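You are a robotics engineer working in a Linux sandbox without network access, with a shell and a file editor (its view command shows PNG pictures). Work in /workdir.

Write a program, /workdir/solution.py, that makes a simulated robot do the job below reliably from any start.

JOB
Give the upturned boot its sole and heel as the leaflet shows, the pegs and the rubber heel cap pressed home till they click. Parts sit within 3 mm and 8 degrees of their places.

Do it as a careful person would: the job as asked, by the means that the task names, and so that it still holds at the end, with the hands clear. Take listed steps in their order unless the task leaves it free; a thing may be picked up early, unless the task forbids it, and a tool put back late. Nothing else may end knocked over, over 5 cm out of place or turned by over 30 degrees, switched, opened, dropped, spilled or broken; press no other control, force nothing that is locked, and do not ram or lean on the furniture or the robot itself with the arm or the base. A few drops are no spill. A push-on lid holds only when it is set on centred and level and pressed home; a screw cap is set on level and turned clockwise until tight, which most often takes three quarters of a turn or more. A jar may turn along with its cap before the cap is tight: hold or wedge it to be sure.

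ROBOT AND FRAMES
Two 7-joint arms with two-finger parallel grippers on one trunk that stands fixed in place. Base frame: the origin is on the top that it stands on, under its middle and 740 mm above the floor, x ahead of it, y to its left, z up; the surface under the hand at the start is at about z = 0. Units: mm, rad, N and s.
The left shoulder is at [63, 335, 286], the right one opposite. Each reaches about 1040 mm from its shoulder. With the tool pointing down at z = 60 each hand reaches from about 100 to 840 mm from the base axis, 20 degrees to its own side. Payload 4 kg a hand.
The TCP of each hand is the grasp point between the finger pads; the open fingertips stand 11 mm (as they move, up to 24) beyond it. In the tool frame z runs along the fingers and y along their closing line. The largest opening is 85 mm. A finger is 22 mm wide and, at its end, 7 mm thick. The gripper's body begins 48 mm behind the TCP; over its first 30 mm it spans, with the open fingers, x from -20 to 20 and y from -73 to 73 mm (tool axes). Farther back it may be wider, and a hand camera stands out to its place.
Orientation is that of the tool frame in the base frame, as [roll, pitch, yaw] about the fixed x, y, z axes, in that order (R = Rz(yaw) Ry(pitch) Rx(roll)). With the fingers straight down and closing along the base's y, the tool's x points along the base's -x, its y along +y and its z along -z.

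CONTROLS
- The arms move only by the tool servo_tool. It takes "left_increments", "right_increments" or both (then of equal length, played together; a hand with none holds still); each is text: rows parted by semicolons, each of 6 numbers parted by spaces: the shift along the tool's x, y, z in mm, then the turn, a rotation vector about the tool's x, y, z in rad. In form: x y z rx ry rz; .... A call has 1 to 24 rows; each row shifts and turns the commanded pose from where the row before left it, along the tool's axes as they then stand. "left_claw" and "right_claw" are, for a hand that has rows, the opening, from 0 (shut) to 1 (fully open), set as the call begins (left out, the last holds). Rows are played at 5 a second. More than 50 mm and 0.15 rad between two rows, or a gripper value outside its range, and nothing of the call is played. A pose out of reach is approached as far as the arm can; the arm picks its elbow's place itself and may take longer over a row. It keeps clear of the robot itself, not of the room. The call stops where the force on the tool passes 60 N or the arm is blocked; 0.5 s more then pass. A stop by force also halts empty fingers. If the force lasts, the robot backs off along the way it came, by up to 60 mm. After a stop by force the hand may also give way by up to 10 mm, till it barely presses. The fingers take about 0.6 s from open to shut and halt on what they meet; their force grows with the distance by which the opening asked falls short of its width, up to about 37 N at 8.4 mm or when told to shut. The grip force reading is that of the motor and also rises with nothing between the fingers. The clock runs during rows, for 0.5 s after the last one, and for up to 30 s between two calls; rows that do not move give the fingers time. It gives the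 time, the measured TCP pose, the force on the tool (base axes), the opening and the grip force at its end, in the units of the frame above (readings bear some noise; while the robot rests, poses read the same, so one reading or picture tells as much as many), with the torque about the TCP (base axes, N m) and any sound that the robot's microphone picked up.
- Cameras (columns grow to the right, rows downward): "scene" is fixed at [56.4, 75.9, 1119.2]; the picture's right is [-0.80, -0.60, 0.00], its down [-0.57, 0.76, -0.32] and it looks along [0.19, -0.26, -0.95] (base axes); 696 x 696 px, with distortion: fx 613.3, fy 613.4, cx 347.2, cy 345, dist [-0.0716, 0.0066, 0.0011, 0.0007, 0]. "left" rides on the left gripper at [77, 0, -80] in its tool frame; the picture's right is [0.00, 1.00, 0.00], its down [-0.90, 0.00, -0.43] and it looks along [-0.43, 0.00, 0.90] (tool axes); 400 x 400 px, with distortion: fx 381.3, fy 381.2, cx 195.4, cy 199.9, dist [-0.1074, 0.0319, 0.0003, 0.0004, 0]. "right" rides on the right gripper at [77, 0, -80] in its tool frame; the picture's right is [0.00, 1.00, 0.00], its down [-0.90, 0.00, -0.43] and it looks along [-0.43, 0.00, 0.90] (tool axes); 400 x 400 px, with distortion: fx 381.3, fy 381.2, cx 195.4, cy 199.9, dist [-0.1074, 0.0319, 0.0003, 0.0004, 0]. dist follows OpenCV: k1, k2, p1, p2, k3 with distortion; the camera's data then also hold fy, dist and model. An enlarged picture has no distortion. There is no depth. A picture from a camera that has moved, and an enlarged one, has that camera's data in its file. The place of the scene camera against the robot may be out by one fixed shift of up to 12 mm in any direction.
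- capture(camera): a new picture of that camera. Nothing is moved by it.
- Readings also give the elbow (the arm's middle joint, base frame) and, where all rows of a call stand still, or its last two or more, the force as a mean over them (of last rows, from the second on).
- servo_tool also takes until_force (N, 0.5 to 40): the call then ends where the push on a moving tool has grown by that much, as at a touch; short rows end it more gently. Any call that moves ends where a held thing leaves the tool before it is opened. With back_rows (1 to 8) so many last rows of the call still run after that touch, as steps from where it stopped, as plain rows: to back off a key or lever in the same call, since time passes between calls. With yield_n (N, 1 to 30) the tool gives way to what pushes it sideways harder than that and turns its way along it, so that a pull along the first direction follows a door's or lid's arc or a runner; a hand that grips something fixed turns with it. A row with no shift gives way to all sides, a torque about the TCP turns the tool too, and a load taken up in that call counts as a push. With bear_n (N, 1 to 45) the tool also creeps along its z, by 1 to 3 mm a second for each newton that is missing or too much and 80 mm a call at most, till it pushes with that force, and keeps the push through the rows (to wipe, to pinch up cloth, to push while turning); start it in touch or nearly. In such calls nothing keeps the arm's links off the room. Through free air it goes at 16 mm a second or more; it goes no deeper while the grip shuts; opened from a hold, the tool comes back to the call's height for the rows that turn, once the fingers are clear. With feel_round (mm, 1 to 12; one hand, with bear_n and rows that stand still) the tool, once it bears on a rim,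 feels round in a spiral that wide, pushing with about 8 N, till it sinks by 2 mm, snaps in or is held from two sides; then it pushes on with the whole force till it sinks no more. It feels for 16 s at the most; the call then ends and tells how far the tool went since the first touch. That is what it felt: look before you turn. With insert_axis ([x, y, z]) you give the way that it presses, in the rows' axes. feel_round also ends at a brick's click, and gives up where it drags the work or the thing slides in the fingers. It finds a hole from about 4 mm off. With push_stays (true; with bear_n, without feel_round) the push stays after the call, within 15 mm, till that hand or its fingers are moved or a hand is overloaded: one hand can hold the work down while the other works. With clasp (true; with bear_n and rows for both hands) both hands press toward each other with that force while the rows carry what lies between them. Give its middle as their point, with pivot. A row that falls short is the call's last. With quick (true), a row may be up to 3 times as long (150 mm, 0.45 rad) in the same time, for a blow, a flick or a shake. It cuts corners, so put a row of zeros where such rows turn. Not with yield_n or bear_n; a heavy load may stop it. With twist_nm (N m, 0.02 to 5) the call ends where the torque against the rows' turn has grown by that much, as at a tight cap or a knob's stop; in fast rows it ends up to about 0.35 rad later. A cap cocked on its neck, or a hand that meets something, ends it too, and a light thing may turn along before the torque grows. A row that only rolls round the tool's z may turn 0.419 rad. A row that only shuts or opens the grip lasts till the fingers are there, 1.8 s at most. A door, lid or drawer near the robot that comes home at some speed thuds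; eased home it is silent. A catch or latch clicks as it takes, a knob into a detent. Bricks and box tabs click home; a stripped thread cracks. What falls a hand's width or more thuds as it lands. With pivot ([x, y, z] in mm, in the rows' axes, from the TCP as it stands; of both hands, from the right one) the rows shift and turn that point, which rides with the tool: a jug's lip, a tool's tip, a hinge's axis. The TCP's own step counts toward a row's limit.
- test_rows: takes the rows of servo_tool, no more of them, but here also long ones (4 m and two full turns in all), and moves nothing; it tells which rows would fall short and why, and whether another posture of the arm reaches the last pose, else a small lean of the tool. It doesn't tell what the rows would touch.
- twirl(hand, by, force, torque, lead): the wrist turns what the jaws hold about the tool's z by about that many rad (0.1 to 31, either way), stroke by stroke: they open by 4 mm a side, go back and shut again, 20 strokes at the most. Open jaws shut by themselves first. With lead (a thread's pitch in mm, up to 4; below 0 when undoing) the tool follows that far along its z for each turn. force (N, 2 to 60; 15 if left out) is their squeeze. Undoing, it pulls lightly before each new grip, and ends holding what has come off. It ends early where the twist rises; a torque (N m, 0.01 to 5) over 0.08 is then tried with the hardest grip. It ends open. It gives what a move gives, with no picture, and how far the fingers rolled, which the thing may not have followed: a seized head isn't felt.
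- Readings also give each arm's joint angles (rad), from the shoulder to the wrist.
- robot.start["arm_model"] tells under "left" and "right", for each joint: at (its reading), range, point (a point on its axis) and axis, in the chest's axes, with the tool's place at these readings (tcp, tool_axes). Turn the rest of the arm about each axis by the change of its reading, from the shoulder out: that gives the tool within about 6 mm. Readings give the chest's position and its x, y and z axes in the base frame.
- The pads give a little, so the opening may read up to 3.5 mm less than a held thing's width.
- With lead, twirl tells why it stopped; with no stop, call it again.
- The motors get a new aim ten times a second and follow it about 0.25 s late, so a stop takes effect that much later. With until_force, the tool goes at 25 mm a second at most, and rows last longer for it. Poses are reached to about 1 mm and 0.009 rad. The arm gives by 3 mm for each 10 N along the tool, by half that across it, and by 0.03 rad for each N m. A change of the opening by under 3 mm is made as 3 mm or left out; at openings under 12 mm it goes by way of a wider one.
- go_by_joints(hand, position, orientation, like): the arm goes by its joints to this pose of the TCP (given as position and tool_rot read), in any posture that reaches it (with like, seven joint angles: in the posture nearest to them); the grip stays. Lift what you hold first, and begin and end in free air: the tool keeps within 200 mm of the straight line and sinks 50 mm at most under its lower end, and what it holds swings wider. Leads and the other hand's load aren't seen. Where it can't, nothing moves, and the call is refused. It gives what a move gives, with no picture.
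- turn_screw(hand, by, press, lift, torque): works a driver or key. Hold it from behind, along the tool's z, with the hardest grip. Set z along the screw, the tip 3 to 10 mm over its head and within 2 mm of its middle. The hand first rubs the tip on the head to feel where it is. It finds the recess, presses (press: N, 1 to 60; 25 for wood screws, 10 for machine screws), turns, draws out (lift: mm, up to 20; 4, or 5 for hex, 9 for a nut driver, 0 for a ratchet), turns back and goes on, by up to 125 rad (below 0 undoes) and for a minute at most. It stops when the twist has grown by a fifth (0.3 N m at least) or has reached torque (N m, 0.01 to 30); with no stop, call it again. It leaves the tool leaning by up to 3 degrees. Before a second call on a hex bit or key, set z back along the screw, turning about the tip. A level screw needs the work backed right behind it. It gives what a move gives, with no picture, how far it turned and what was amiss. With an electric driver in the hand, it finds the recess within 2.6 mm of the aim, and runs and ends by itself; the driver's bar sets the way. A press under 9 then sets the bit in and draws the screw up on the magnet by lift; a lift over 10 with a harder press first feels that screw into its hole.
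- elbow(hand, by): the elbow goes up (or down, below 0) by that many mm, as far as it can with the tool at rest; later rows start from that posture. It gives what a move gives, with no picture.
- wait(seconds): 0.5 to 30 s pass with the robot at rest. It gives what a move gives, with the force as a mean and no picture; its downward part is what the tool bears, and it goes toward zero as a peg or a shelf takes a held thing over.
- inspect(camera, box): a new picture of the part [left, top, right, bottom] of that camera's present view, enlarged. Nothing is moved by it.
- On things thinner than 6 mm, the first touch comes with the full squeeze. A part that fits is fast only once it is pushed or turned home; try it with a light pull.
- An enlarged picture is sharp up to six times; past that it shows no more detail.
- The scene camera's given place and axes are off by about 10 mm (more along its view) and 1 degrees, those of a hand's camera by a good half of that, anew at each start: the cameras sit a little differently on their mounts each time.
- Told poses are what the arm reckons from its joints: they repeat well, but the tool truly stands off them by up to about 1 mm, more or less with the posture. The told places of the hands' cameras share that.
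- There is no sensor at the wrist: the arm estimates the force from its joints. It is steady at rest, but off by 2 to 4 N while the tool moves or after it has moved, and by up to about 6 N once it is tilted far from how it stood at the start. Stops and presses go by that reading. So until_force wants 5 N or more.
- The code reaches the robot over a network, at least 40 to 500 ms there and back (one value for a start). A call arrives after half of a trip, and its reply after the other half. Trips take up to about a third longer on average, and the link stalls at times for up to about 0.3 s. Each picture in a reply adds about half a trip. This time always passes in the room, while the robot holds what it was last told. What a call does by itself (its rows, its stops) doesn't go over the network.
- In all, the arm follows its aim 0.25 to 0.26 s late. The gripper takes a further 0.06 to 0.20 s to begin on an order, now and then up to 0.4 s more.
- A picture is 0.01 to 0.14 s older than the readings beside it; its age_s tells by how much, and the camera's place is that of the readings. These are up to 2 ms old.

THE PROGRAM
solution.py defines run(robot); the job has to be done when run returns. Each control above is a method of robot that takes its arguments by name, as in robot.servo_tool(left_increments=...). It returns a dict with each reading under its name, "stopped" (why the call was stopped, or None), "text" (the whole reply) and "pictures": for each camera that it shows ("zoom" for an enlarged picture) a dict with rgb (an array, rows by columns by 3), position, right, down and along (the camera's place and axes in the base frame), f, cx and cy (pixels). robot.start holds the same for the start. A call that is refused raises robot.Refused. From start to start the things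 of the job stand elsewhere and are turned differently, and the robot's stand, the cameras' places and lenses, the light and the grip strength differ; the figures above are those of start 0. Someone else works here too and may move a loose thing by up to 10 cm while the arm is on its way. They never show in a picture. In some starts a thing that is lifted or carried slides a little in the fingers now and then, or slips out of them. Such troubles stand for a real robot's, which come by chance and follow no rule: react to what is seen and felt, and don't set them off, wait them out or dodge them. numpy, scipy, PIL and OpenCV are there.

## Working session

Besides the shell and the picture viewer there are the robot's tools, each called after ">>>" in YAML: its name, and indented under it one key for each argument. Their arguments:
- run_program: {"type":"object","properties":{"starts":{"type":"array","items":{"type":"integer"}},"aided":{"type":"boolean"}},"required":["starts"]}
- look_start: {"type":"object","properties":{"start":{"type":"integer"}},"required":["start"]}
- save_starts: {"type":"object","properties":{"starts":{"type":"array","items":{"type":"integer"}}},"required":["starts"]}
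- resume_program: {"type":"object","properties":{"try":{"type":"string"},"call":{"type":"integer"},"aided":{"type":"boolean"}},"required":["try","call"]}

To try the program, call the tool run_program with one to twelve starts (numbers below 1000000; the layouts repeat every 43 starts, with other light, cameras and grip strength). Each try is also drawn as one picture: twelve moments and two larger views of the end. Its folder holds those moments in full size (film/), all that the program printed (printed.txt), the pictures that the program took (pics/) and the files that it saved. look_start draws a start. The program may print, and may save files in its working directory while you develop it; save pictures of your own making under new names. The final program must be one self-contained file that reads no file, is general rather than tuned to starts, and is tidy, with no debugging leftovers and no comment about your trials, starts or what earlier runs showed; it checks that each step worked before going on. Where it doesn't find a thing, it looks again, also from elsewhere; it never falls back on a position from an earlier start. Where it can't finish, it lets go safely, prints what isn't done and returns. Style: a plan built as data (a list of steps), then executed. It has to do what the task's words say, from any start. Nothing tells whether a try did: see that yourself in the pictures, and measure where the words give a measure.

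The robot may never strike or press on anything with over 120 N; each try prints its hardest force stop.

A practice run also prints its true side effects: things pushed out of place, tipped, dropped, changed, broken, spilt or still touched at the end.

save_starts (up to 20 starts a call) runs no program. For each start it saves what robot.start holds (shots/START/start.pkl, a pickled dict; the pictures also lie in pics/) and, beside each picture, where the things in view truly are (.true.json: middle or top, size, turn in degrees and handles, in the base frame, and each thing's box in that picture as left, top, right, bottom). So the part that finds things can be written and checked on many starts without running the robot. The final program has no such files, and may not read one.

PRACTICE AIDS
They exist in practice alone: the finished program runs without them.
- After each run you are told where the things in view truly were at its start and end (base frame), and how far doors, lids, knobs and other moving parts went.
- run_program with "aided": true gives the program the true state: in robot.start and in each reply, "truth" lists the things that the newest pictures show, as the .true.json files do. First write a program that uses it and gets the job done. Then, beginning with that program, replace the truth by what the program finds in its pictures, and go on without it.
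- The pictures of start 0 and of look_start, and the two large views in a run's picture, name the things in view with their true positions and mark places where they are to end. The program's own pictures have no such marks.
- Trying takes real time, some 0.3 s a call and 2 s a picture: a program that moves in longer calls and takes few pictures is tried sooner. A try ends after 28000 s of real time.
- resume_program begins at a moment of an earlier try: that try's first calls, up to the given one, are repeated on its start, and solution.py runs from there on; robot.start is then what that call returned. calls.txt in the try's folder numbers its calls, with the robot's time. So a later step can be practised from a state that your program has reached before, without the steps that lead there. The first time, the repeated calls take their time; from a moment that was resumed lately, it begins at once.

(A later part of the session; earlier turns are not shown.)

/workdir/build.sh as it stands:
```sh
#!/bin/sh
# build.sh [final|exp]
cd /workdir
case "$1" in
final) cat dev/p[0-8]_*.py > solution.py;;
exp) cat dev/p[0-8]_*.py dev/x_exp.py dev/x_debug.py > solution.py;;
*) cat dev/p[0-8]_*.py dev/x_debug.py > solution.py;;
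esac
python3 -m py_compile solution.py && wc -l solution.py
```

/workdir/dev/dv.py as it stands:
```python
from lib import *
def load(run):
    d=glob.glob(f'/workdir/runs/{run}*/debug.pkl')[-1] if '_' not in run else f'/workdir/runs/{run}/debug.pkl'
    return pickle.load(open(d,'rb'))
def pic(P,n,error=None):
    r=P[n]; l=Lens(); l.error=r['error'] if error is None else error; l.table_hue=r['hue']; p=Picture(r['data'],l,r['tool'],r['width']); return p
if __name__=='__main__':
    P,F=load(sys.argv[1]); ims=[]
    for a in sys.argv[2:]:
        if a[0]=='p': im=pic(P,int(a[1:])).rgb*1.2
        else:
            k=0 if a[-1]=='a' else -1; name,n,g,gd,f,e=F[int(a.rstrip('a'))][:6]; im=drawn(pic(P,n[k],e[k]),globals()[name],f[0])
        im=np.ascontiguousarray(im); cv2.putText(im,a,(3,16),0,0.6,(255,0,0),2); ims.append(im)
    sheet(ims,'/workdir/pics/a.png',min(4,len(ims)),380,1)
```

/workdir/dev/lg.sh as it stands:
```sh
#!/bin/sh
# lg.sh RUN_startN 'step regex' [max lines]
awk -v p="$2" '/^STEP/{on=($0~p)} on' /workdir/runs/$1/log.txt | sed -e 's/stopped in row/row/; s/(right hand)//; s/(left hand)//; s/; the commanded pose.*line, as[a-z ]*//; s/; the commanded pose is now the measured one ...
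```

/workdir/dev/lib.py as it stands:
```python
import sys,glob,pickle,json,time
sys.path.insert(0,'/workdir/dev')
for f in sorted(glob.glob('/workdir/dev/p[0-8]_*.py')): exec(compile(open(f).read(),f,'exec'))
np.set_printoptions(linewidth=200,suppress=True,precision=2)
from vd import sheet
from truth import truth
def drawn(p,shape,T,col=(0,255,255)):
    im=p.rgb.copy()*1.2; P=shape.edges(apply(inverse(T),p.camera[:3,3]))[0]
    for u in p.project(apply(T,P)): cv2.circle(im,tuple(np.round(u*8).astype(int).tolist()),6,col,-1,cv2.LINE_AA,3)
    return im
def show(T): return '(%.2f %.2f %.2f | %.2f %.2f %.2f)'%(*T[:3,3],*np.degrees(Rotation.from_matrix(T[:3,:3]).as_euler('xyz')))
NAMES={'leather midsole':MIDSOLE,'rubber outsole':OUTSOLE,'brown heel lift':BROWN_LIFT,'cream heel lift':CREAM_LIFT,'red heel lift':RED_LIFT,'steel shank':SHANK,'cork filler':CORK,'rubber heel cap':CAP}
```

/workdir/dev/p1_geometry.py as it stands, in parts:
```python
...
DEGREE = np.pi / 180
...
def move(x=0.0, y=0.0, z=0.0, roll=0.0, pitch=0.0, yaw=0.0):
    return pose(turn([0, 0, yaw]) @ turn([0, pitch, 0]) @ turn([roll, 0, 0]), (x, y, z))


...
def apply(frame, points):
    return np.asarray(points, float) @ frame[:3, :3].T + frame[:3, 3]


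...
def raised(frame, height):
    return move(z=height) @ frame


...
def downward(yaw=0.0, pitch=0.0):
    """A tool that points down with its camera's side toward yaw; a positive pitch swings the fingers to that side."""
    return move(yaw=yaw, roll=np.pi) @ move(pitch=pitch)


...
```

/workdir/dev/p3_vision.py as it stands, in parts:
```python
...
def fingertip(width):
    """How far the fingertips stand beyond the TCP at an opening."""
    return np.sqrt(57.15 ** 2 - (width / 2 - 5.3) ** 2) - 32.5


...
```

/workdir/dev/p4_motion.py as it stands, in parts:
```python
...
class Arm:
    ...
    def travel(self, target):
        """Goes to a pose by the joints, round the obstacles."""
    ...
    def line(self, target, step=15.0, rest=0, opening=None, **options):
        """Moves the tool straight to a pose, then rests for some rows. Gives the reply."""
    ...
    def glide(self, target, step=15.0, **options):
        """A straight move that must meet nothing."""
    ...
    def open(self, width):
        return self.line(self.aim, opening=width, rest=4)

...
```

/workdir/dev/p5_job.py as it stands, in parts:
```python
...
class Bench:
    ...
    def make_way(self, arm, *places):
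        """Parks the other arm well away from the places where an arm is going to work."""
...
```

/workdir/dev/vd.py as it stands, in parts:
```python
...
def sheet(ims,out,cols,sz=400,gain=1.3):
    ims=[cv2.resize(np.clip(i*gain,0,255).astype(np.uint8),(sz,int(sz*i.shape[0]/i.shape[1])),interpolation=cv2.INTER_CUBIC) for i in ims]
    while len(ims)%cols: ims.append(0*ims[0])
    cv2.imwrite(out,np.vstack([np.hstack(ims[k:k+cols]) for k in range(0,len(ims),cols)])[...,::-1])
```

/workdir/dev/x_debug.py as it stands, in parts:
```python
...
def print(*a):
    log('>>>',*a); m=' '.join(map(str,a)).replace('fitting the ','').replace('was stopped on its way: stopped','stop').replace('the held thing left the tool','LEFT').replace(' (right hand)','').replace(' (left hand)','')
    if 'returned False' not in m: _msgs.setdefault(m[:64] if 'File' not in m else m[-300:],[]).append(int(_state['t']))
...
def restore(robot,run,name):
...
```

>>> run_program:
  starts: [1,3,6,8,10,11,14,15]

```text
start 1: the program ran to its end; ended at 731 s after 344 calls; force stops 0; side effects: none; picture: runs/038_start1/film.png
truly, at the start (base frame, mm): leather midsole middle [169.0, 267.0, 5.0], turned 91.0 degrees; rubber outsole middle [159.0, 77.0, 12.0], turned -169.0 degrees; brown heel lift middle [436.0, -297.0, 19.0], turned -91.0 degrees; cream heel lift middle [438.0, -128.0, 19.0], turned -91.0 degrees; red heel lift middle [437.0, -213.0, 19.0], turned -91.0 degrees; steel shank middle [338.0, -128.0, 19.0], turned -91.0 degrees; cork filler middle [337.0, -213.0, 19.0], turned -91.0 degrees; beech peg middle [202.0, -35.0, 21.0], turned -76.0 degrees; beech peg middle [212.0, -74.0, 21.0], turned -76.0 degrees; beech peg middle [221.0, -113.0, 21.0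], turned -76.0 degrees; rubber heel cap middle [336.0, -297.0, 21.0], turned -91.0 degrees; heel board middle [382.0, -213.0, 9.0], turned -91.0 degrees; leaflet middle [559.0, 231.0, 133.0], turned -88.0 degrees; peg block middle [212.0, -74.0, 8.0], turned -76.0 degrees
truly, at the end (base frame, mm): leather midsole middle [268.0, 96.0, 150.0], turned -90.0 degrees; rubber outsole middle [268.0, 96.0, 154.0], turned -90.0 degrees; brown heel lift middle [267.0, 165.0, 154.0], turned -90.0 degrees; cream heel lift middle [266.0, 164.0, 159.0], turned -90.0 degrees; red heel lift middle [266.0, 164.0, 163.0], turned -90.0 degrees; steel shank middle [267.0, 110.0, 145.0], turned -90.0 degrees; beech peg middle [255.0, 154.0, 152.0], turned -90.0 degrees; beech peg middle [279.0, 154.0, 152.0], turned -59.0 degrees; beech peg middle [267.0, 176.0, 152.0], turned -37.0 degrees; rubber heel cap middle [267.0, 163.0, 170.0], turned -91.0 degrees; sole board middle [327.0, 367.0, 14.0], turned -90.0 degrees; leaflet middle [559.0, 231.0, 133.0], turned -88.0 degrees; peg block middle [211.0, -74.0, 8.0], turned -76.0 degrees
rubber outsole: it yields, and has to be taken by its middle @417 | rubber outsole: the right arm has no free way @440x2 | rubber outsole: set_down @450 | rubber heel cap: the right arm stop: LEFT; the commanded pose is @674 | rubber heel cap: it does not lie where it was seen @689 | The sole and the heel are fitted. @731

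start 3: the program ran to its end; ended at 665 s after 349 calls; force stops 0; side effects: none; picture: runs/038_start3/film.png
truly, at the start (base frame, mm): rubber outsole middle [205.0, 264.0, 9.0], turned -58.0 degrees; brown heel lift middle [412.0, -361.0, 19.0], turned -92.0 degrees; cream heel lift middle [418.0, -191.0, 19.0], turned -92.0 degrees; red heel lift middle [415.0, -277.0, 19.0], turned -92.0 degrees; steel shank middle [319.0, -189.0, 19.0], turned -92.0 degrees; cork filler middle [315.0, -274.0, 19.0], turned -92.0 degrees; beech peg middle [189.0, -225.0, 21.0], turned -118.0 degrees; beech peg middle [170.0, -261.0, 21.0], turned -118.0 degrees; beech peg middle [152.0, -296.0, 21.0], turned -118.0 degrees; rubber heel cap middle [312.0, -358.0, 21.0], turned -92.0 degrees; leaflet middle [591.0, -38.0, 133.0], turned -92.0 degrees; heel board middle [360.0, -275.0, 9.0], turned -92.0 degrees
truly, at the end (base frame, mm): leather midsole middle [269.0, -3.0, 150.0], turned -90.0 degrees; rubber outsole middle [268.0, -4.0, 154.0], turned -90.0 degrees; brown heel lift middle [267.0, 65.0, 154.0], turned -90.0 degrees; cream heel lift middle [267.0, 65.0, 159.0], turned -90.0 degrees; red heel lift middle [268.0, 63.0, 163.0], turned -90.0 degrees; beech peg middle [279.0, 54.0, 152.0], turned 104.0 degrees; rubber heel cap middle [267.0, 63.0, 170.0], turned -91.0 degrees; sole board middle [352.0, 270.0, 14.0], turned -96.0 degrees; leaflet middle [591.0, -38.0, 133.0], turned -92.0 degrees; peg block middle [170.0, -261.0, 8.0], turned -118.0 degrees
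rubber outsole: the right arm has no free way @367 | rubber outsole: the fingers did not close on it @404x4 | rubber outsole: it yields, and has to be taken by its middle @471 | The sole and the heel are fitted. @665

start 6: the program ran to its end; ended at 462 s after 187 calls; force stops 0; side effects: shank is still touched; picture: runs/038_start6/film.png
truly, at the start (base frame, mm): leather midsole middle [217.0, 366.0, 16.0], turned -177.0 degrees; rubber outsole middle [148.0, 162.0, 6.0], turned -38.0 degrees; brown heel lift middle [443.0, -331.0, 19.0], turned -88.0 degrees; cream heel lift middle [438.0, -161.0, 19.0], turned -88.0 degrees; red heel lift middle [441.0, -246.0, 19.0], turned -88.0 degrees; steel shank middle [339.0, -165.0, 19.0], turned -88.0 degrees; cork filler middle [341.0, -250.0, 19.0], turned -88.0 degrees; rubber heel cap middle [343.0, -334.0, 21.0], turned -88.0 degrees; leaflet middle [636.0, 45.0, 133.0], turned -94.0 degrees; heel board middle [386.0, -249.0, 9.0], turned -88.0 degrees; peg block middle [214.0, -156.0, 8.0], turned -73.0 degrees
truly, at the end (base frame, mm): leather midsole middle [217.0, 366.0, 16.0], turned -177.0 degrees; rubber outsole middle [148.0, 162.0, 6.0], turned -38.0 degrees; brown heel lift middle [443.0, -331.0, 19.0], turned -88.0 degrees; cream heel lift middle [438.0, -161.0, 19.0], turned -88.0 degrees; red heel lift middle [441.0, -246.0, 19.0], turned -88.0 degrees; steel shank middle [186.0, -371.0, 170.0], turned -111.0 degrees; cork filler middle [341.0, -250.0, 19.0], turned -88.0 degrees; beech peg middle [305.0, 55.0, 152.0], turned -75.0 degrees; beech peg middle [330.0, 55.0, 152.0], turned -119.0 degrees; beech peg middle [317.0, 77.0, 152.0], turned -44.0 degrees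; rubber heel cap middle [343.0, -334.0, 21.0], turned -88.0 degrees; peg block middle [214.0, -156.0, 8.0], turned -73.0 degrees; heel board middle [386.0, -249.0, 9.0], turned -88.0 degrees; sole board middle [286.0, 307.0, 14.0], turned -82.0 degrees
steel shank: the right hand stop in row 6: LEFT; the commanded p @295 | steel shank: set_down @336x7 | steel shank: the right arm refused a move: it found no way there @339x4 | Stopped: the right arm refused a move: it found no way there; no @461 | Not done: steel shank, cork filler, leather midsole, rubber outs @461

start 8: the program ran to its end; ended at 628 s after 320 calls; force stops 0; side effects: none; picture: runs/038_start8/film.png
truly, at the start (base frame, mm): leather midsole middle [457.0, 17.0, 5.0], turned -106.0 degrees; rubber outsole middle [141.0, 207.0, 18.0], turned 11.0 degrees; brown heel lift middle [453.0, -408.0, 19.0], turned -95.0 degrees; cream heel lift middle [469.0, -239.0, 19.0], turned -95.0 degrees; red heel lift middle [461.0, -324.0, 19.0], turned -95.0 degrees; steel shank middle [370.0, -231.0, 19.0], turned -95.0 degrees; cork filler middle [362.0, -316.0, 19.0], turned -95.0 degrees; beech peg middle [134.0, -110.0, 21.0], turned -91.0 degrees; beech peg middle [133.0, -150.0, 21.0], turned -91.0 degrees; beech peg middle [132.0, -190.0, 21.0], turned -91.0 degrees; rubber heel cap middle [353.0, -400.0, 21.0], turned -95.0 degrees; leaflet middle [645.0, 13.0, 133.0], turned -92.0 degrees; heel board middle [407.0, -320.0, 9.0], turned -95.0 degrees; peg block middle [133.0, -150.0, 8.0], turned -91.0 degrees
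truly, at the end (base frame, mm): leather midsole middle [319.0, -4.0, 150.0], turned -90.0 degrees; rubber outsole middle [318.0, -4.0, 154.0], turned -90.0 degrees; brown heel lift middle [317.0, 64.0, 154.0], turned -90.0 degrees; cream heel lift middle [316.0, 64.0, 159.0], turned -90.0 degrees; red heel lift middle [317.0, 64.0, 163.0], turned -90.0 degrees; beech peg middle [317.0, 76.0, 152.0], turned -65.0 degrees; rubber heel cap middle [317.0, 63.0, 170.0], turned -90.0 degrees; sole board middle [254.0, 282.0, 14.0], turned -91.0 degrees; leaflet middle [645.0, 13.0, 133.0], turned -92.0 degrees; peg block middle [133.0, -150.0, 8.0], turned -91.0 degrees
leather midsole: the right arm stop: LEFT; the commanded pose is @359 | leather midsole: probe [1.4 0. ] @401 | rubber heel cap: the right arm stop: LEFT; the commanded pose is @590 | The sole and the heel are fitted. @627

start 10: the program ran to its end; ended at 687 s after 316 calls; force stops 0; side effects: none; picture: runs/038_start10/film.png
truly, at the start (base frame, mm): leather midsole middle [298.0, 253.0, 5.0], turned -6.0 degrees; rubber outsole middle [216.0, 486.0, 15.0], turned -94.0 degrees; brown heel lift middle [429.0, -189.0, 19.0], turned -84.0 degrees; cream heel lift middle [411.0, -21.0, 19.0], turned -84.0 degrees; red heel lift middle [420.0, -106.0, 19.0], turned -84.0 degrees; steel shank middle [312.0, -33.0, 19.0], turned -84.0 degrees; cork filler middle [321.0, -117.0, 19.0], turned -84.0 degrees; beech peg middle [141.0, 20.0, 21.0], turned -112.0 degrees; beech peg middle [126.0, -17.0, 21.0], turned -112.0 degrees; beech peg middle [111.0, -54.0, 21.0], turned -112.0 degrees; rubber heel cap middle [330.0, -201.0, 21.0], turned -84.0 degrees; leaflet middle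 [589.0, 158.0, 133.0], turned -90.0 degrees; heel board middle [366.0, -112.0, 9.0], turned -84.0 degrees; peg block middle [126.0, -17.0, 8.0], turned -112.0 degrees
truly, at the end (base frame, mm): leather midsole middle [267.0, 97.0, 150.0], turned -90.0 degrees; rubber outsole middle [267.0, 97.0, 154.0], turned -90.0 degrees; brown heel lift middle [267.0, 165.0, 154.0], turned -90.0 degrees; cream heel lift middle [267.0, 165.0, 159.0], turned -90.0 degrees; red heel lift middle [267.0, 164.0, 163.0], turned -90.0 degrees; beech peg middle [255.0, 154.0, 152.0], turned -119.0 degrees; beech peg middle [279.0, 154.0, 152.0], turned -150.0 degrees; beech peg middle [267.0, 176.0, 152.0], turned -132.0 degrees; rubber heel cap middle [267.0, 163.0, 170.0], turned -91.0 degrees; peg block middle [126.0, -17.0, 8.0], turned -112.0 degrees; sole board middle [250.0, 405.0, 14.0], turned -95.0 degrees; leaflet middle [589.0, 158.0, 133.0], turned -90.0 degrees; heel board middle [366.0, -112.0, 9.0], turned -84.0 degrees
peg 3: probe [-1.4  0. ] @258 | leather midsole: set_down @413 | The sole and the heel are fitted. @686

start 11: the program ran to its end; ended at 634 s after 306 calls; force stops 0; side effects: none; picture: runs/038_start11/film.png
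truly, at the start (base frame, mm): leather midsole middle [295.0, 413.0, 15.0], turned -80.0 degrees; rubber outsole middle [315.0, 176.0, 18.0], turned 94.0 degrees; brown heel lift middle [403.0, -287.0, 19.0], turned -88.0 degrees; cream heel lift middle [395.0, -118.0, 19.0], turned -88.0 degrees; red heel lift middle [399.0, -203.0, 19.0], turned -88.0 degrees; steel shank middle [296.0, -123.0, 19.0], turned -88.0 degrees; cork filler middle [299.0, -208.0, 19.0], turned -88.0 degrees; rubber heel cap middle [303.0, -293.0, 21.0], turned -88.0 degrees; leaflet middle [567.0, 85.0, 133.0], turned -90.0 degrees; heel board middle [344.0, -206.0, 9.0], turned -88.0 degrees
truly, at the end (base frame, mm): leather midsole middle [268.0, 47.0, 150.0], turned -90.0 degrees; rubber outsole middle [268.0, 48.0, 154.0], turned -90.0 degrees; brown heel lift middle [268.0, 116.0, 154.0], turned -91.0 degrees; cream heel lift middle [268.0, 116.0, 159.0], turned -92.0 degrees; red heel lift middle [268.0, 116.0, 163.0], turned -92.0 degrees; beech peg middle [256.0, 105.0, 152.0], turned -136.0 degrees; beech peg middle [279.0, 105.0, 152.0], turned -105.0 degrees; rubber heel cap middle [268.0, 116.0, 169.0], turned -91.0 degrees; leaflet middle [567.0, 85.0, 133.0], turned -90.0 degrees; sole board middle [246.0, 342.0, 14.0], turned -80.0 degrees; peg block middle [86.0, -162.0, 8.0], turned -117.0 degrees; heel board middle [344.0, -206.0, 9.0], turned -88.0 degrees
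peg 1: probe [1.4 0. ] @165 | rubber outsole: it yields, and has to be taken by its middle @423 | rubber heel cap: press @616 | The sole and the heel are fitted. @633

start 14: the program ran to its end; ended at 723 s after 360 calls; force stops 0; side effects: none; picture: runs/038_start14/film.png
truly, at the start (base frame, mm): leather midsole middle [369.0, 301.0, 11.0], turned 97.0 degrees; rubber outsole middle [99.0, 146.0, 7.0], turned -38.0 degrees; brown heel lift middle [402.0, -380.0, 19.0], turned -92.0 degrees; cream heel lift middle [409.0, -211.0, 19.0], turned -92.0 degrees; red heel lift middle [406.0, -296.0, 19.0], turned -92.0 degrees; steel shank middle [310.0, -208.0, 19.0], turned -92.0 degrees; cork filler middle [306.0, -293.0, 19.0], turned -92.0 degrees; beech peg middle [205.0, -214.0, 21.0], turned -105.0 degrees; beech peg middle [194.0, -253.0, 21.0], turned -105.0 degrees; beech peg middle [184.0, -291.0, 21.0], turned -105.0 degrees; rubber heel cap middle [302.0, -377.0, 21.0], turned -92.0 degrees; leaflet middle [571.0, 81.0, 133.0], turned -94.0 degrees; heel board middle [351.0, -295.0, 9.0], turned -92.0 degrees
truly, at the end (base frame, mm): leather midsole middle [269.0, -3.0, 150.0], turned -89.0 degrees; rubber outsole middle [268.0, -3.0, 154.0], turned -90.0 degrees; brown heel lift middle [267.0, 66.0, 154.0], turned -89.0 degrees; cream heel lift middle [267.0, 65.0, 159.0], turned -89.0 degrees; red heel lift middle [267.0, 65.0, 163.0], turned -89.0 degrees; beech peg middle [279.0, 54.0, 152.0], turned -74.0 degrees; beech peg middle [267.0, 76.0, 152.0], turned -104.0 degrees; rubber heel cap middle [267.0, 63.0, 170.0], turned -90.0 degrees; sole board middle [265.0, 241.0, 14.0], turned -92.0 degrees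; leaflet middle [571.0, 81.0, 133.0], turned -94.0 degrees; peg block middle [194.0, -253.0, 8.0], turned -104.0 degrees
peg 1: probe [1.4 0. ] @183 | leather midsole: the left hand stop in row 2: LEFT; the commande @390 | leather midsole: probe [-1.4  0. ] @435 | rubber outsole: it yields, and has to be taken by its middle @471 | rubber heel cap: press @669 | rubber heel cap: probe [-1.4  0. ] @714 | The sole and the heel are fitted. @723

start 15: the program ran to its end; ended at 649 s after 295 calls; force stops 0; side effects: none; picture: runs/038_start15/film.png
truly, at the start (base frame, mm): leather midsole middle [181.0, 183.0, 5.0], turned 86.0 degrees; rubber outsole middle [192.0, 433.0, 12.0], turned -9.0 degrees; brown heel lift middle [450.0, -238.0, 19.0], turned -92.0 degrees; cream heel lift middle [456.0, -69.0, 19.0], turned -92.0 degrees; red heel lift middle [453.0, -154.0, 19.0], turned -92.0 degrees; steel shank middle [357.0, -66.0, 19.0], turned -92.0 degrees; cork filler middle [354.0, -151.0, 19.0], turned -92.0 degrees; beech peg middle [251.0, -26.0, 21.0], turned -111.0 degrees; beech peg middle [237.0, -64.0, 21.0], turned -111.0 degrees; beech peg middle [223.0, -101.0, 21.0], turned -111.0 degrees; rubber heel cap middle [350.0, -236.0, 21.0], turned -92.0 degrees; leaflet middle [624.0, 224.0, 133.0], turned -84.0 degrees; heel board middle [399.0, -153.0, 9.0], turned -92.0 degrees
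truly, at the end (base frame, mm): leather midsole middle [318.0, 146.0, 150.0], turned -90.0 degrees; rubber outsole middle [318.0, 147.0, 154.0], turned -90.0 degrees; brown heel lift middle [317.0, 215.0, 154.0], turned -90.0 degrees; cream heel lift middle [316.0, 215.0, 159.0], turned -90.0 degrees; red heel lift middle [317.0, 214.0, 163.0], turned -90.0 degrees; beech peg middle [305.0, 204.0, 152.0], turned -75.0 degrees; beech peg middle [329.0, 204.0, 152.0], turned -120.0 degrees; beech peg middle [317.0, 226.0, 152.0], turned -91.0 degrees; rubber heel cap middle [317.0, 213.0, 170.0], turned -90.0 degrees; sole board middle [293.0, 427.0, 14.0], turned -77.0 degrees; leaflet middle [624.0, 224.0, 133.0], turned -84.0 degrees; peg block middle [237.0, -64.0, 8.0], turned -111.0 degrees
rubber outsole: it yields, and has to be taken by its middle @415 | The sole and the heel are fitted. @649
```

```bash
cd /workdir; dev/lg.sh 038_start11 'cap' 40 200 | tail -17; dev/lg.sh 038_start14 'cap' 80 200 | tail -36 | cut -c1-170
```

```text
 fit116 CAP p[91] (302.40 -278.19 61.43 | 1.99 -1.93 -86.42) sup 0.76 moved [-1.17 1.55 -0.88 -6.51 0.72 0.65]
 fit117 CAP p[91] (300.13 -279.55 58.57 | -2.80 -0.80 -86.56) sup 0.97 moved [ 0.06 -0.7 -3.71 -11.31 1.81 0.49]
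 r travel t607 #294 [263.1 114. 216.8] err [-0.02 -0.46 0.27 -0.09 -0.2 -0.25] w45.4 F[ 2. -2. -1.] 
 fit118 CAP p[92] (266.68 126.34 188.69 | -0.81 0.17 -89.65) sup 0.98 moved [ 0.26 -0.18 -0.23 -0.61 0.26 0.19]
 r line t609 #296 [263.1 114.3 200. ] err [-0.17 0.01 0.27 0.09 -0.3 0.07] w46.8 F[-1. -1. -0.] {'until_force': 10.0} 
 r line t611 #297 [263.1 114.3 190. ] err [ 0.31 -0.88 -2.85 0.27 -0.07 0.08] w47.2 F[-0. -1. 4.] {'until_force': 8.0} 
 r line t614 #298 [263.1 114.3 174.6] err [ 1.11 -2.57 -17.11 0.67 0.73 -0.01] w46.8 F[-1. -3. 2.] {'until_force': 22.0} row 11 : FORCE
 r line t616 #299 [263.1 114.3 191.6] err [ 0.74 -3.33 0.9 0.67 0.73 -0.01] w55.4 F[ 0. -0. -0.] {'opening': 56.0} 
 r line t617 #300 [263.1 114.3 236.6] err [ 0.46 -2.72 0.72 0.67 0.73 -0.01] w55.4 F[-0. -0. -1.] 
>>> rubber heel cap: press
 r travel t618 #301 [267. 108. 240.4] err [-0.24 -0.01 0.18 0.09 0.06 -0.03] w55.4 F[-1. 0. -1.] 
 r line t620 #302 [267. 108. 209.4] err [-0.14 -0.22 0.48 -0.03 0.06 -0.03] w0.0 F[ 1. -1. 0.] {'opening': 0.0} 
 r line t624 #303 [267. 108. 175.4] err [ 1.5 -3.45 -23.02 0.89 0.8 -0.15] w0.0 F[ 1. 0. -0.] {'until_force': 25.0} row 19 : FORCE
 r line t629 #304 [267. 108. 163.4] err [ 1.49 -3.95 -33.02 1.41 0.63 -0.15] w0.0 F[1. 0. 4.] {'until_force': 40.0} row 18 : FORCE
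 r line t630 #305 [267. 108. 240.4] err [ 0.92 -2.34 0.38 1.01 0.46 -0.21] w0.0 F[ 2. -1. -2.] 
 r line t634 #306 [267. 108. 300.4] err [ 0.53 -1.83 0.58 1.01 0.46 -0.21] w0.0 F[ 1. -1. -2.] {'until_force': 10.0} 
>>> The sole and the heel are fitted.
 r line t668 #330 [262.2 63.6 192.9] err [ 2.45 -3.21 0.08 0.6 0.63 -0.19] w55.7 F[ 2. -1. -1.] {'opening': 56.0} 
 r line t669 #331 [262.2 63.6 237.9] err [ 2.26 -2.51 0.19 0.71 0.63 -0.19] w55.7 F[ 0. -1. -1.] 
>>> rubber heel cap: press
 r travel t670 #332 [266.5 58.3 240.7] err [ 0.05 -0.11 0.06 0.03 -0.11 -0.07] w55.7 F[ 1. 0. -1.] 
 r line t673 #333 [266.5 58.3 209.7] err [ 0.15 0.39 0.26 -0.02 -0.11 -0.07] w0.0 F[1. 0. 0.] {'opening': 0.0} 
 r line t677 #334 [266.5 58.3 175.7] err [ 1.14 -2.82 -24.34 0.72 0.17 -0.07] w0.0 F[ 1. -2. 1.] {'until_force': 25.0} row 17 : FORCE
 r line t681 #335 [266.5 58.3 163.7] err [ 4.34 -8.62 -36.74 1.98 0.8 -0.08] w0.0 F[-1. -1. 5.] {'until_force': 40.0} row 18 : FORCE
 r line t683 #336 [266.5 58.3 240.7] err [ 3.74 -6.72 1.36 1.98 0.92 -0.08] w0.0 F[ 0. -2. 0.] 
>>> rubber heel cap: attempt returned False
 r travel t686 #337 [245.5 51.7 281.4] err [-0.25 0.04 -0.14 0.16 -0. 0.13] w0.0 F[-0. -1. -1.] 
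 r line t688 #338 [245.5 51.7 281.4] err [-0.04 0.05 -0.06 0.23 -0. 0.24] w85.1 F[ 0. -1. -1.] {'opening': 85.0} 
 fit113 CAP p[101] (273.79 82.86 168.21 | -0.08 -0.06 -91.22) sup 0.95 moved [ 1.7 -1.84 3.56 -0.08 -0.05 -1.22]
 fit114 CAP p[102] (273.72 82.77 168.36 | -0.49 -0.29 -91.02) sup 0.87 moved [ 0.06 0.02 0.21 -0.41 -0.24 0.2 ]
 grip right (12.71 0.00 22.48 | 180.00 0.00 90.00) pitch 0 cost 0.0 side 1 cpu 0.0
 r travel t691 #341 [274.1 70.4 235.9] err [-0.07 0.31 -0.39 -0.08 -0.2 -0.1 ] w85.1 F[ 2. 0. -0.] 
 r line t693 #342 [274.1 70.4 235.9] err [-0.07 0.31 -0.19 -0.08 -0.08 -0.22] w56.4 F[ 2. 0. -0.] {'opening': 56.0} 
 fit115 CAP p[102, 103] (273.48 82.89 168.42 | -2.95 -0.99 -91.12) sup 0.88 moved [-0.19 0.02 0.23 -2.46 -0.7 -0.12]
 r line t695 #344 [275.6 70.9 215.1] err [-0.53 0.15 0.08 0.21 -0.03 -0.2 ] w56.4 F[ 1. -1. 2.] {'until_force': 15.0} 
 r line t697 #345 [274.4 70.5 191.1] err [-0.18 0.55 0.21 0.2 -0.03 -0.25] w56.4 F[ 1. -1. 1.] {'until_force': 8.0} 
 r line t699 #346 [274.4 70.5 191.1] err [ 0. 0.35 -0.1 0.2 -0.03 -0.25] w46.7 F[ 1. -1. 2.] {'opening': 27.0} 
 r line t701 #347 [274.4 70.5 236.1] err [-0.12 -0.04 -0.41 0.2 -0.03 -0.25] w46.7 F[-0. -1. 0.] 
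 fit116 CAP p[104] (272.73 83.06 213.41 | -3.88 -0.36 -91.19) sup 0.94 moved [ 0.31 -0.54 -0.48 -0.94 0.63 -0.04]
 r travel t703 #349 [266.7 63.9 212.5] err [-0.13 -0.02 0.34 -0.06 0.13 0.16] w46.7 F[ 0. -0. -0.] 
 fit117 CAP p[105] (266.04 76.77 189.05 | 0.27 -0.04 -89.82) sup 0.97 moved [-0.32 -0.31 -0.06 0.15 0.01 0.19]
 r line t705 #351 [267.1 63.6 195.6] err [-0.18 -0.54 0.19 -0.16 0.16 -0.03] w46.7 F[ 1. -1. -0.] {'until_force': 10.0} 
 r line t707 #352 [267.1 63.6 185.6] err [-0.41 -0.49 -5.31 0.24 0.22 -0.15] w46.7 F[ 0. -1. 1.] {'until_force': 8.0} row 7 : FORCE
 r line t708 #353 [268.5 63.6 195.6] err [ 0.63 -0.23 -0.29 0.24 0.22 -0.15] w46.7 F[ 0. -1. -1.] {'until_force': 20.0} 
 r line t711 #354 [268.5 63.6 185.6] err [ 0.6 -0.99 -5.2 0.54 0.22 -0.15] w46.7 F[ 2. -1. 0.] {'until_force': 8.0} row 7 : FORCE
 r line t712 #355 [265.7 63.6 195.6] err [ 0.42 0.06 0.51 0.19 0.22 -0.15] w46.7 F[ 1. -1. -1.] {'until_force': 20.0} 
 r line t714 #356 [265.7 63.6 185.6] err [ 0.57 -0.6 -3.6 0.25 0.22 -0.26] w46.7 F[ 1. -2. 6.] {'until_force': 8.0} 
>>> rubber heel cap: probe [-1.4 0. ]
 r line t717 #357 [265.7 63.6 170.2] err [ 0.65 0.1 -17.39 0.19 0.33 -0.14] w46.7 F[ 2. -1. 0.] {'until_force': 22.0} row 10 : FORCE: snap
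 r line t718 #358 [265.7 63.6 187.6] err [ 0.62 -0.03 0.11 0.13 -0.13 -0.15] w55.7 F[ 1. -1. 0.] {'opening': 56.0} 
 r line t720 #359 [265.7 63.6 232.6] err [ 0.12 0.07 -0.2 0.13 -0.13 -0.15] w55.7 F[ 0. -1. -1.] 
 r line t723 #360 [265.7 63.6 292.6] err [-0.28 0.26 -0. 0.13 -0.13 -0.15] w55.7 F[ 0. -2. -2.] {'until_force': 10.0} 
>>> The sole and the heel are fitted.
```

```bash
cd /workdir; dev/lg.sh 038_start11 'cap' 13 170 | tail -10; dev/lg.sh 038_start14 'cap' 20 170 | tail -6; grep -o "row 1[0-9] *: the force.*" runs/038_start14/log.txt | tail -3 | cut -c1-250; grep STEP runs/038_start14/log.txt | tail -1
cat > dev/x_exp.py <<'E'
def experiment(robot):
    b,plan=restore(robot,'038_start14','rubber heel cap'); out=[]
    spots=[(b.right,apply(b.boots['right'],(100,0,9.42+8.5)),0,0),(b.right,apply(b.boots['right'],(100,0,9.42+8.5)),90,0),(b.right,np.array([480,-100,0.]),0,0),(b.right,np.array([250,-480,0.]),0,0),(b.left,apply(b.boots['left'],(100,0,9.42+8.5)),-60,0)]
    for a,p,yaw,pitch in spots:
        b.make_way(a,p); T=move(*p)@downward(yaw*DEGREE,pitch*DEGREE)@move(0,0,-fingertip(0))
        a.travel(raised(T,45)); a.glide(raised(T,5),8,opening=0,rest=4); f0=a.force
        for d in ((0,0,-5),(0,0,-10),(1.5,0,-10),(0,1.5,-10),(-1.5,0,-10),(0,-1.5,-10)):
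            r=a.line(move(*d)@T,2,rest=4); out.append((a.name,a.angles,a.aim,a.tool,a.force-f0,r[a.name+'_moment']))
            _bi.print(a.name,d,'err',(a.tool-a.aim)[:3,3].round(1),'F',(a.force-f0).round(1),r['stopped'] or '')
        a.line(raised(T,3),3,rest=3); r=a.line(a.aim,rest=12,bear_n=20); _bi.print('bear','off',(a.tool-T)[:3,3].round(1),'F',(a.force-f0).round(1),r['stopped'] or '')
        a.aim=a.tool; a.line(raised(a.aim,60),8)
    _pk.dump(out,open('stiff.pkl','wb'))
E
./build.sh exp
```

```text
 fit112 CAP p[88] (302.35 -279.78 15.32 | 0.03 0.11 -87.59) sup 0.88 moved [-0.31 -0.57 -1.7 0.02 0.11 2.41]
 fit113 CAP p[88] (303.27 -279.81 18.74 | 10.08 -1.20 -87.69) sup 0.95 moved [-0.38 -0.83 1.83 10.11 -0.99 2.41]
 fit114 CAP p[89] (302.97 -279.86 17.06 | 7.69 -1.41 -87.55) sup 1.00 moved [-0.02 -0.28 -1.55 -2.39 -0.19 0.17]
 grip right (12.71 -0.57 24.06 | 180.00 10.00 90.00) pitch -10 cost 0.0 side 1 cpu 0.0
 r travel t591 #285 [ 301.5 -290.9 86.1] err [ 0.35 -0.33 -0.04 -0.05 0.01 0.21] w85.3 F[ 1. 0. -1.] 
 r line t592 #286 [ 301.5 -290.9 86.1] err [ 0.25 -0.34 -0.04 -0.05 0.01 0.21] w56.5 F[ 1. 0. -1.] {'opening': 56.0} 
 fit115 CAP p[89, 90] (301.75 -279.81 16.97 | 8.42 -2.70 -87.13) sup 0.89 moved [-0.24 -1.17 0.34 0.74 -1.22 0.6 ]
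 r line t594 #288 [ 298.9 -290.4 65.2] err [-0.06 -0.12 0.02 0.04 -0.15 0.21] w56.5 F[ 0. -1. 0.] {'until_force': 15.0} 
 r line t597 #289 [ 298.3 -291.6 41.3] err [-0.06 0.12 -0.03 0.04 -0.15 0.21] w56.5 F[ 2. -1. 1.] {'until_force': 8.0} 
 r line t598 #290 [ 298.3 -291.6 41.3] err [ 0.03 0.23 -0.13 -0.08 -0.15 0.21] w45.4 F[ 2. -1. 2.] {'opening': 27.0} 
 r travel t659 #325 [266.3 62.9 214.6] err [-0.24 0.2 -0.52 -0.1 0.13 0.16] w45.3 F[ 3. -2. -0.] 
 fit111 CAP p[100] (268.03 75.94 188.18 | 5.27 -1.97 -90.05) sup 0.65 moved [ 0.03 1.07 -1.46 5.14 -1.84 0.03]
 fit112 CAP p[100] (269.06 75.45 187.04 | -2.86 -0.18 -90.33) sup 0.91 moved [ 0.73 2.97 -2.91 -2.99 -0.04 -0.34]
 r line t661 #327 [262.2 63.6 200.3] err [ 0.22 -0.2 0.78 -0.04 -0.05 -0.18] w46.7 F[ 2. -1. 2.] {'until_force': 10.0} 
 r line t663 #328 [262.2 63.6 190.3] err [-0.17 -0.76 -3.7 0.08 -0.05 -0.18] w46.7 F[-1. -0. 6.] {'until_force': 8.0} 
 r line t666 #329 [262.2 63.6 174.9] err [ 0.55 -3.57 -18.12 0.6 0.52 -0.19] w46.7 F[ 2. -2. 1.] {'until_force': 22.0} row 10 : FORCE
STEP rubber heel cap call 312
1776 solution.py
```

```bash
cd /workdir/dev; cat > dv2.py <<'E'
from dv import *
# dv2.py run:fit run:pN ...  (brightened)
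ims=[]; cache={}
for a in sys.argv[1:]:
    run,k=a.split(':'); P,F=cache.setdefault(run,None) or load(run); cache[run]=(P,F)
    if k[0]=='p': im=pic(P,int(k[1:])).rgb*1.2
    else:
        name,n,g,gd,f,e=F[int(k)][:6]; p=pic(P,n[-1],e[-1]); p.rgb=255*(p.rgb/255)**0.6; im=drawn(p,globals()[name or 'OUTSOLE'],f[0])
    im=np.ascontiguousarray(im); cv2.putText(im,a[4:],(3,16),0,0.5,(255,0,0),1); ims.append(im)
sheet(ims,'/workdir/pics/a.png',min(4,len(ims)),380,1)
E
python3 dv2.py 038_start11:{112,114,115,117} 038_start14:{108,110,112,117}
```

```text
(no output)
```

View /workdir/pics/a.png

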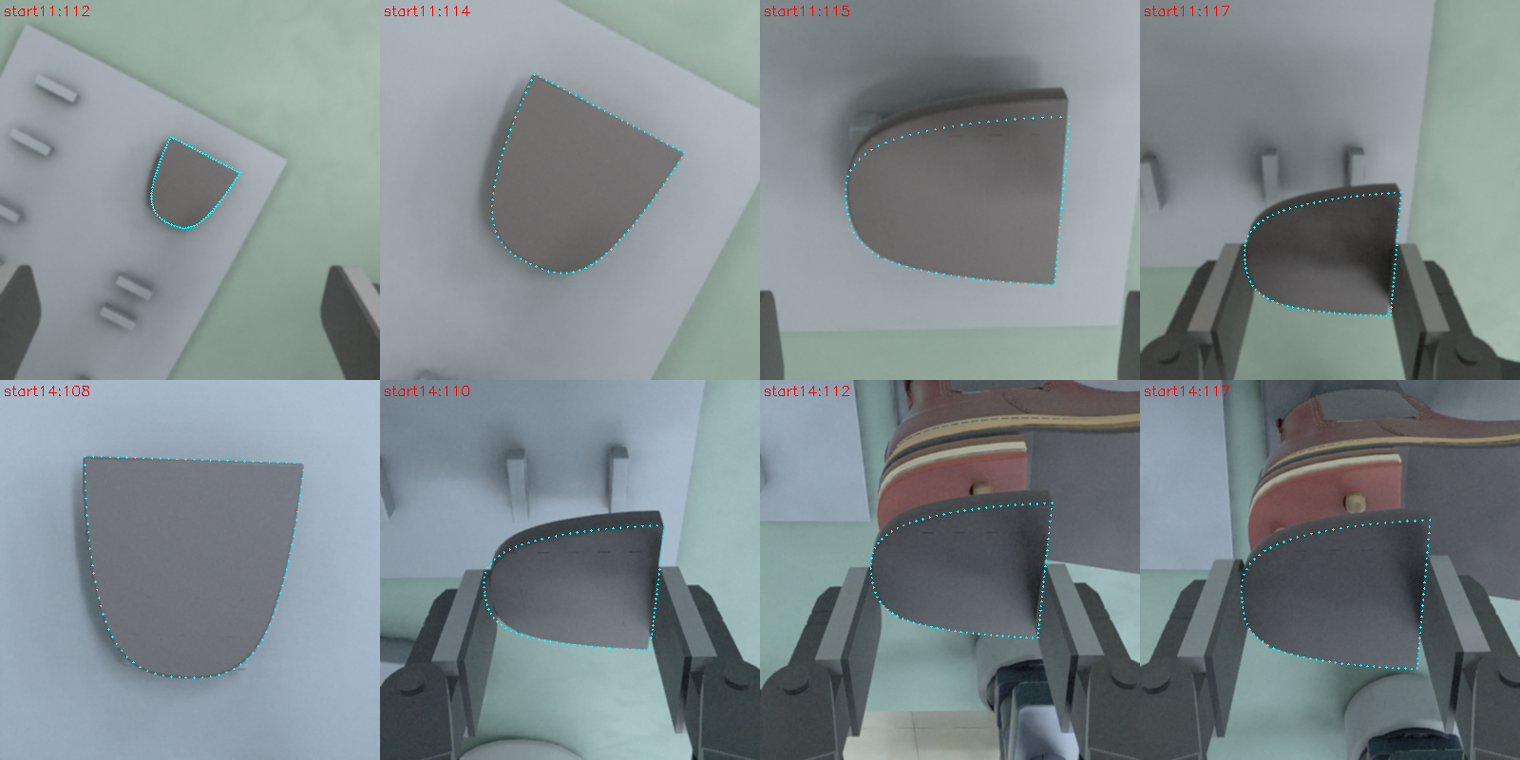

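>>> resume_program:
  try: "038_start14"
  call: 312

```text
start 14: the program ran to its end; ended at 768 s after 58 calls; force stops 0; side effects: none; picture: runs/039_start14/film.png
truly, at the start (base frame, mm): leather midsole middle [369.0, 301.0, 11.0], turned 97.0 degrees; rubber outsole middle [99.0, 146.0, 7.0], turned -38.0 degrees; brown heel lift middle [402.0, -380.0, 19.0], turned -92.0 degrees; cream heel lift middle [409.0, -211.0, 19.0], turned -92.0 degrees; red heel lift middle [406.0, -296.0, 19.0], turned -92.0 degrees; steel shank middle [310.0, -208.0, 19.0], turned -92.0 degrees; cork filler middle [306.0, -293.0, 19.0], turned -92.0 degrees; beech peg middle [205.0, -214.0, 21.0], turned -105.0 degrees; beech peg middle [194.0, -253.0, 21.0], turned -105.0 degrees; beech peg middle [184.0, -291.0, 21.0], turned -105.0 degrees; rubber heel cap middle [302.0, -377.0, 21.0], turned -92.0 degrees; leaflet middle [571.0, 81.0, 133.0], turned -94.0 degrees; heel board middle [351.0, -295.0, 9.0], turned -92.0 degrees
truly, at the end (base frame, mm): leather midsole middle [270.0, -4.0, 150.0], turned -88.0 degrees; rubber outsole middle [269.0, -4.0, 155.0], turned -90.0 degrees; brown heel lift middle [267.0, 65.0, 154.0], turned -90.0 degrees; cream heel lift middle [267.0, 64.0, 159.0], turned -90.0 degrees; red heel lift middle [267.0, 64.0, 163.0], turned -89.0 degrees; beech peg middle [255.0, 54.0, 152.0], turned -83.0 degrees; beech peg middle [279.0, 55.0, 152.0], turned -74.0 degrees; beech peg middle [267.0, 76.0, 152.0], turned -104.0 degrees; rubber heel cap middle [302.0, -377.0, 21.0], turned -92.0 degrees; heel board middle [351.0, -295.0, 9.0], turned -92.0 degrees; peg block middle [194.0, -253.0, 8.0], turned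 -104.0 degrees; sole board middle [265.0, 241.0, 14.0], turned -92.0 degrees; leaflet middle [597.0, 75.0, 133.0], turned -88.0 degrees
right (0, 0, -5) err [0.1 0.2 5.4] F [-1.9 -0.6 11.8] 
right (0, 0, -10) err [ 0.3  0.4 10.3] F [-3.4 -3.3 22.8] 
right (1.5, 0, -10) err [-1.   0.4 10.3] F [-5.2 -1.5 22.7] 
right (0, 1.5, -10) err [ 0.6 -0.9 10.3] F [-3.6 -5.  23.5] 
right (-1.5, 0, -10) err [ 2.   0.5 10.3] F [-0.1 -1.8 21.9] 
right (0, -1.5, -10) err [ 0.5  2.  10.3] F [-1.5  0.  21.6] 
bear off [0.4 0.6 0.2] F [-3.3 -3.1 20.2] 
right (0, 0, -5) err [0.1 0.5 5.3] F [-0.7 -1.3  9.8] 
right (0, 0, -10) err [ 0.2  0.6 10.2] F [-2.6 -2.4 22.9] 
right (1.5, 0, -10) err [-1.1  0.6 10.2] F [-4.3 -2.2 23.2] 
right (0, 1.5, -10) err [ 0.4 -0.7 10.2] F [-2.7 -6.2 24. ] 
right (-1.5, 0, -10) err [ 1.8  0.7 10.2] F [ 0.7 -2.6 22.4] 
right (0, -1.5, -10) err [ 0.4  2.1 10.2] F [-2.7 -0.5 22.4] 
bear off [0.6 0.3 0.2] F [-1.9 -2.1 21.6] 
right (0, 0, -5) err [0.  0.5 4.6] F [-0.8  1.1  9.3] 
right (0, 0, -10) err [0.  0.5 9.6] F [-3.7 -0.6 19.3] 
right (1.5, 0, -10) err [-1.5  0.5  9.6] F [-5.5 -2.3 20.3] 
right (0, 1.5, -10) err [ 0.  -1.   9.6] F [-4.2 -3.6 20.2] 
right (-1.5, 0, -10) err [1.5 0.5 9.6] F [-0.3 -0.4 18.2] 
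right (0, -1.5, -10) err [0.  2.  9.6] F [-3.3  0.9 19. ] 
bear off [ 0.6  0.2 -0.4] F [-4.8 -2.4 19.4] 
right (0, 0, -5) err [0.  0.  4.4] F [ 1.8  1.3 14. ] 
right (0, 0, -10) err [0.  0.  9.3] F [ 0.9  2.1 28.6] 
right (1.5, 0, -10) err [-1.5  0.   9.3] F [-1.3  1.6 31.8] 
right (0, 1.5, -10) err [ 0.  -1.5  9.3] F [-0.5 -2.8 30.5] 
right (-1.5, 0, -10) err [ 1.5 -0.1  9.3] F [ 4.7  2.7 30.5] 
right (0, -1.5, -10) err [0.  1.3 9.3] F [ 1.4  3.5 31.1] 
bear off [ 0.4 -0.3 -0.6] F [ 2.5  2.9 21.4] 
left (0, 0, -5) err [ 0.  -0.1  5.5] F [ 0.   1.3 12.4] 
left (0, 0, -10) err [ 0.1 -0.2 10.4] F [-1.4  3.9 22.7] 
left (1.5, 0, -10) err [-1.3 -0.4 10.4] F [-3.3  4.5 25. ] 
left (0, 1.5, -10) err [ 0.2 -1.9 10.4] F [-1.7  1.  23.9] 
left (-1.5, 0, -10) err [ 1.6 -0.5 10.4] F [ 1.8  4.2 24.2] 
left (0, -1.5, -10) err [ 0.2  1.  10.4] F [-1.9  6.4 25.8] 
bear off [0.  0.1 0.5] F [-2.9  4.  19.9]
```

```bash
cd /workdir; dev/lg.sh 038_start6 'shank' 50 180 | tail -38; grep -h "refused" runs/038_start6/log.txt | head -1
```

```text
 r line t295 #121 [ 338.8 -165.1 86.7] err [ 0.41 -0.14 -0.27 0.13 -0. -0.15] w0.0 F[-0. 1. -2.] row 6 : the held thing left the tool 
>>> fitting the steel shank: the right hand was stopped on its way: row 6 : the held thing left the tool
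 r travel t301 #123 [ 332. -137.1 128.4] err [-0.23 0.28 -0.12 -0.17 -0. -0.11] w0.0 F[ 1. 2. -2.] 
 r line t304 #124 [ 332. -137.1 128.4] err [-0.15 0.38 0.23 -0.17 -0. -0.11] w84.8 F[ 1. 2. -2.] {'opening': 85.0} 
 fit39 SHANK p[43] (363.00 -167.06 9.91 | 0.02 -0.02 69.86) sup 1.00 moved [ 0.34 0.12 1.41 0.02 -0.02 3.86]
 fit40 SHANK p[44] (362.96 -167.06 10.58 | 0.15 -0.29 69.87) sup 1.00 moved [-0.01 0.03 0.67 0.12 -0.27 0.01]
 grip right (-0.00 -7.18 21.73 | 180.00 -45.00 90.00) pitch 45 cost 2.5 side -1 cpu 0.2
 r travel t324 #129 [ 399.6 -180.8 72.8] err [ 0.41 0.12 0.26 0.17 0.06 -0.03] w84.8 F[ 1. 2. -0.] 
 r line t326 #130 [ 399.6 -180.8 72.8] err [-0.37 0.28 -0.38 0.04 -0.05 0.06] w58.9 F[ 1. 2. -1.] {'opening': 59.0} 
 fit41 None p[44, 45] (362.95 -167.11 10.54 | 0.16 -0.25 69.86) sup 1.00 moved [-0.05 -0.01 -0.03 0.02 0.04 -0.01]
 r line t329 #132 [ 385.7 -175.6 53.9] err [ 0.35 0.17 0.29 0.1 -0.07 -0.06] w58.9 F[ 1. 1. -1.] {'until_force': 15.0} 
 r line t333 #133 [ 369.7 -169.7 28.3] err [-0.09 0.25 -1.72 0.17 -0.19 -0.02] w58.9 F[2. 2. 3.] {'until_force': 8.0} 
 r line t335 #134 [ 369.7 -169.7 28.3] err [ 0.74 -0.05 -3.01 0.37 -0.13 0.02] w50.0 F[ 4. -0. 7.] {'opening': 30.0} 
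 r line t337 #135 [ 369.7 -169.7 73.3] err [-0.13 0.22 -0.34 0.25 -0.13 0.02] w50.0 F[ 2. 2. -1.] 
 fit42 None p[46] (360.84 -167.07 52.61 | 0.66 -0.02 69.80) sup 1.00 moved [-1.02 0.7 -0.43 0.5 0.32 0.03]
>>> steel shank: set_down
 r travel t339 #137 [460. -60. 82.7] err [170.79 47.53 18.8 -63.77 -0.02 63.66] w50.0 F[ 2. 3. -0.] 
>>> fitting the steel shank: the right arm refused a move: it found no way there; nothing moved
 fit43 None p[47] (360.69 -167.00 168.94 | 0.46 -0.19 69.84) sup 0.98 moved [ 0.37 0.08 0.03 -0.21 -0.17 0.04]
>>> steel shank: set_down
 r travel t345 #140 [ 160. -270. 82.7] err [ 0.03 0.22 -0.07 -0.15 -0.08 0.06] w50.0 F[ 3. 1. -1.] 
 r line t349 #141 [ 160. -270. 22.7] err [ 0.44 -0.44 -0.37 -0.04 -0.08 0.06] w50.0 F[ 1. 2. -2.] {'until_force': 7.0} 
 r line t351 #142 [ 160. -270. 22.7] err [ 0.47 -0.32 -0.48 -0.04 -0.08 0.06] w58.9 F[ 1. 2. -2.] {'opening': 59.0} 
 r line t353 #143 [ 204.9 -286.2 83.5] err [ 0.2 0.34 -0.96 -0.19 -0.19 0.1 ] w58.9 F[ 1. 3. -3.] 
>>> steel shank: attempt returned False
 r travel t355 #144 [ 212.4 -282.9 112.9] err [-0.24 0.28 0.1 -0.13 0.22 0.11] w58.9 F[ 4. 2. -2.] 
 r line t357 #145 [ 212.4 -282.9 112.9] err [-0.09 -0.33 0.23 -0.13 0.22 0.11] w85.3 F[ 4. 4. -0.] {'opening': 85.0} 
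 fit44 SHANK p[48] (150.96 -267.55 2.46 | -0.09 -0.00 69.60) sup 1.00 moved [-0.49 1.58 -6.04 -0.09 -0.01 3.6 ]
 fit45 SHANK p[49] (150.80 -267.49 1.62 | -0.31 -0.15 69.56) sup 1.00 moved [-0. 0.19 -0.85 -0.22 -0.14 -0.04]
 grip right (9.65 -0.00 24.21 | 180.00 -45.00 180.00) pitch 45 cost 0.0 side -1 cpu 0.4
 r travel t378 #149 [ 164.9 -228.7 66.3] err [-0.35 -0.22 0.15 -0.17 0.18 0.16] w85.3 F[ 0. 2. -2.] 
 r line t381 #150 [ 164.9 -228.7 66.3] err [ 0. -0.01 0.21 -0.09 0.07 0.08] w20.8 F[ 0. 3. -2.] {'opening': 21.0} 
 fit46 None p[49, 50] (151.03 -267.57 1.74 | 0.49 -0.04 69.60) sup 1.00 moved [ 0.01 -0.27 0.12 0.81 0.11 0.04]
 r line t383 #152 [ 160.6 -242.8 47.5] err [ 0.15 0.05 0.22 0.18 -0.04 -0.09] w20.8 F[ 2. 2. -3.] {'until_force': 15.0} 
 r line t387 #153 [ 154.6 -258.6 21.9] err [ 0.31 0.23 -4. 0.18 -0.15 -0.1 ] w20.8 F[ 0. 3. -2.] {'until_force': 8.0} row 16 : FORCE
 r line t389 #154 [ 155.4 -256.6 25.3] err [-0.4 0.22 -0.17 0.18 -0.15 -0.1 ] w11.9 F[ 0. 3. -2.] {'opening': 0.0} 
 r line t392 #155 [ 155.4 -256.6 70.3] err [-0.16 0.55 0.37 0.18 -0.15 -0.1 ] w11.9 F[ 0. 3. -3.] 
 fit47 None p[51] (151.09 -267.34 46.73 | 0.47 -0.13 69.35) sup 0.93 moved [ 0.78 -0.3 0.2 -0.02 -0.09 -0.25]
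>>> fitting the steel shank: the right arm refused a move: it found no way there; nothing moved
```

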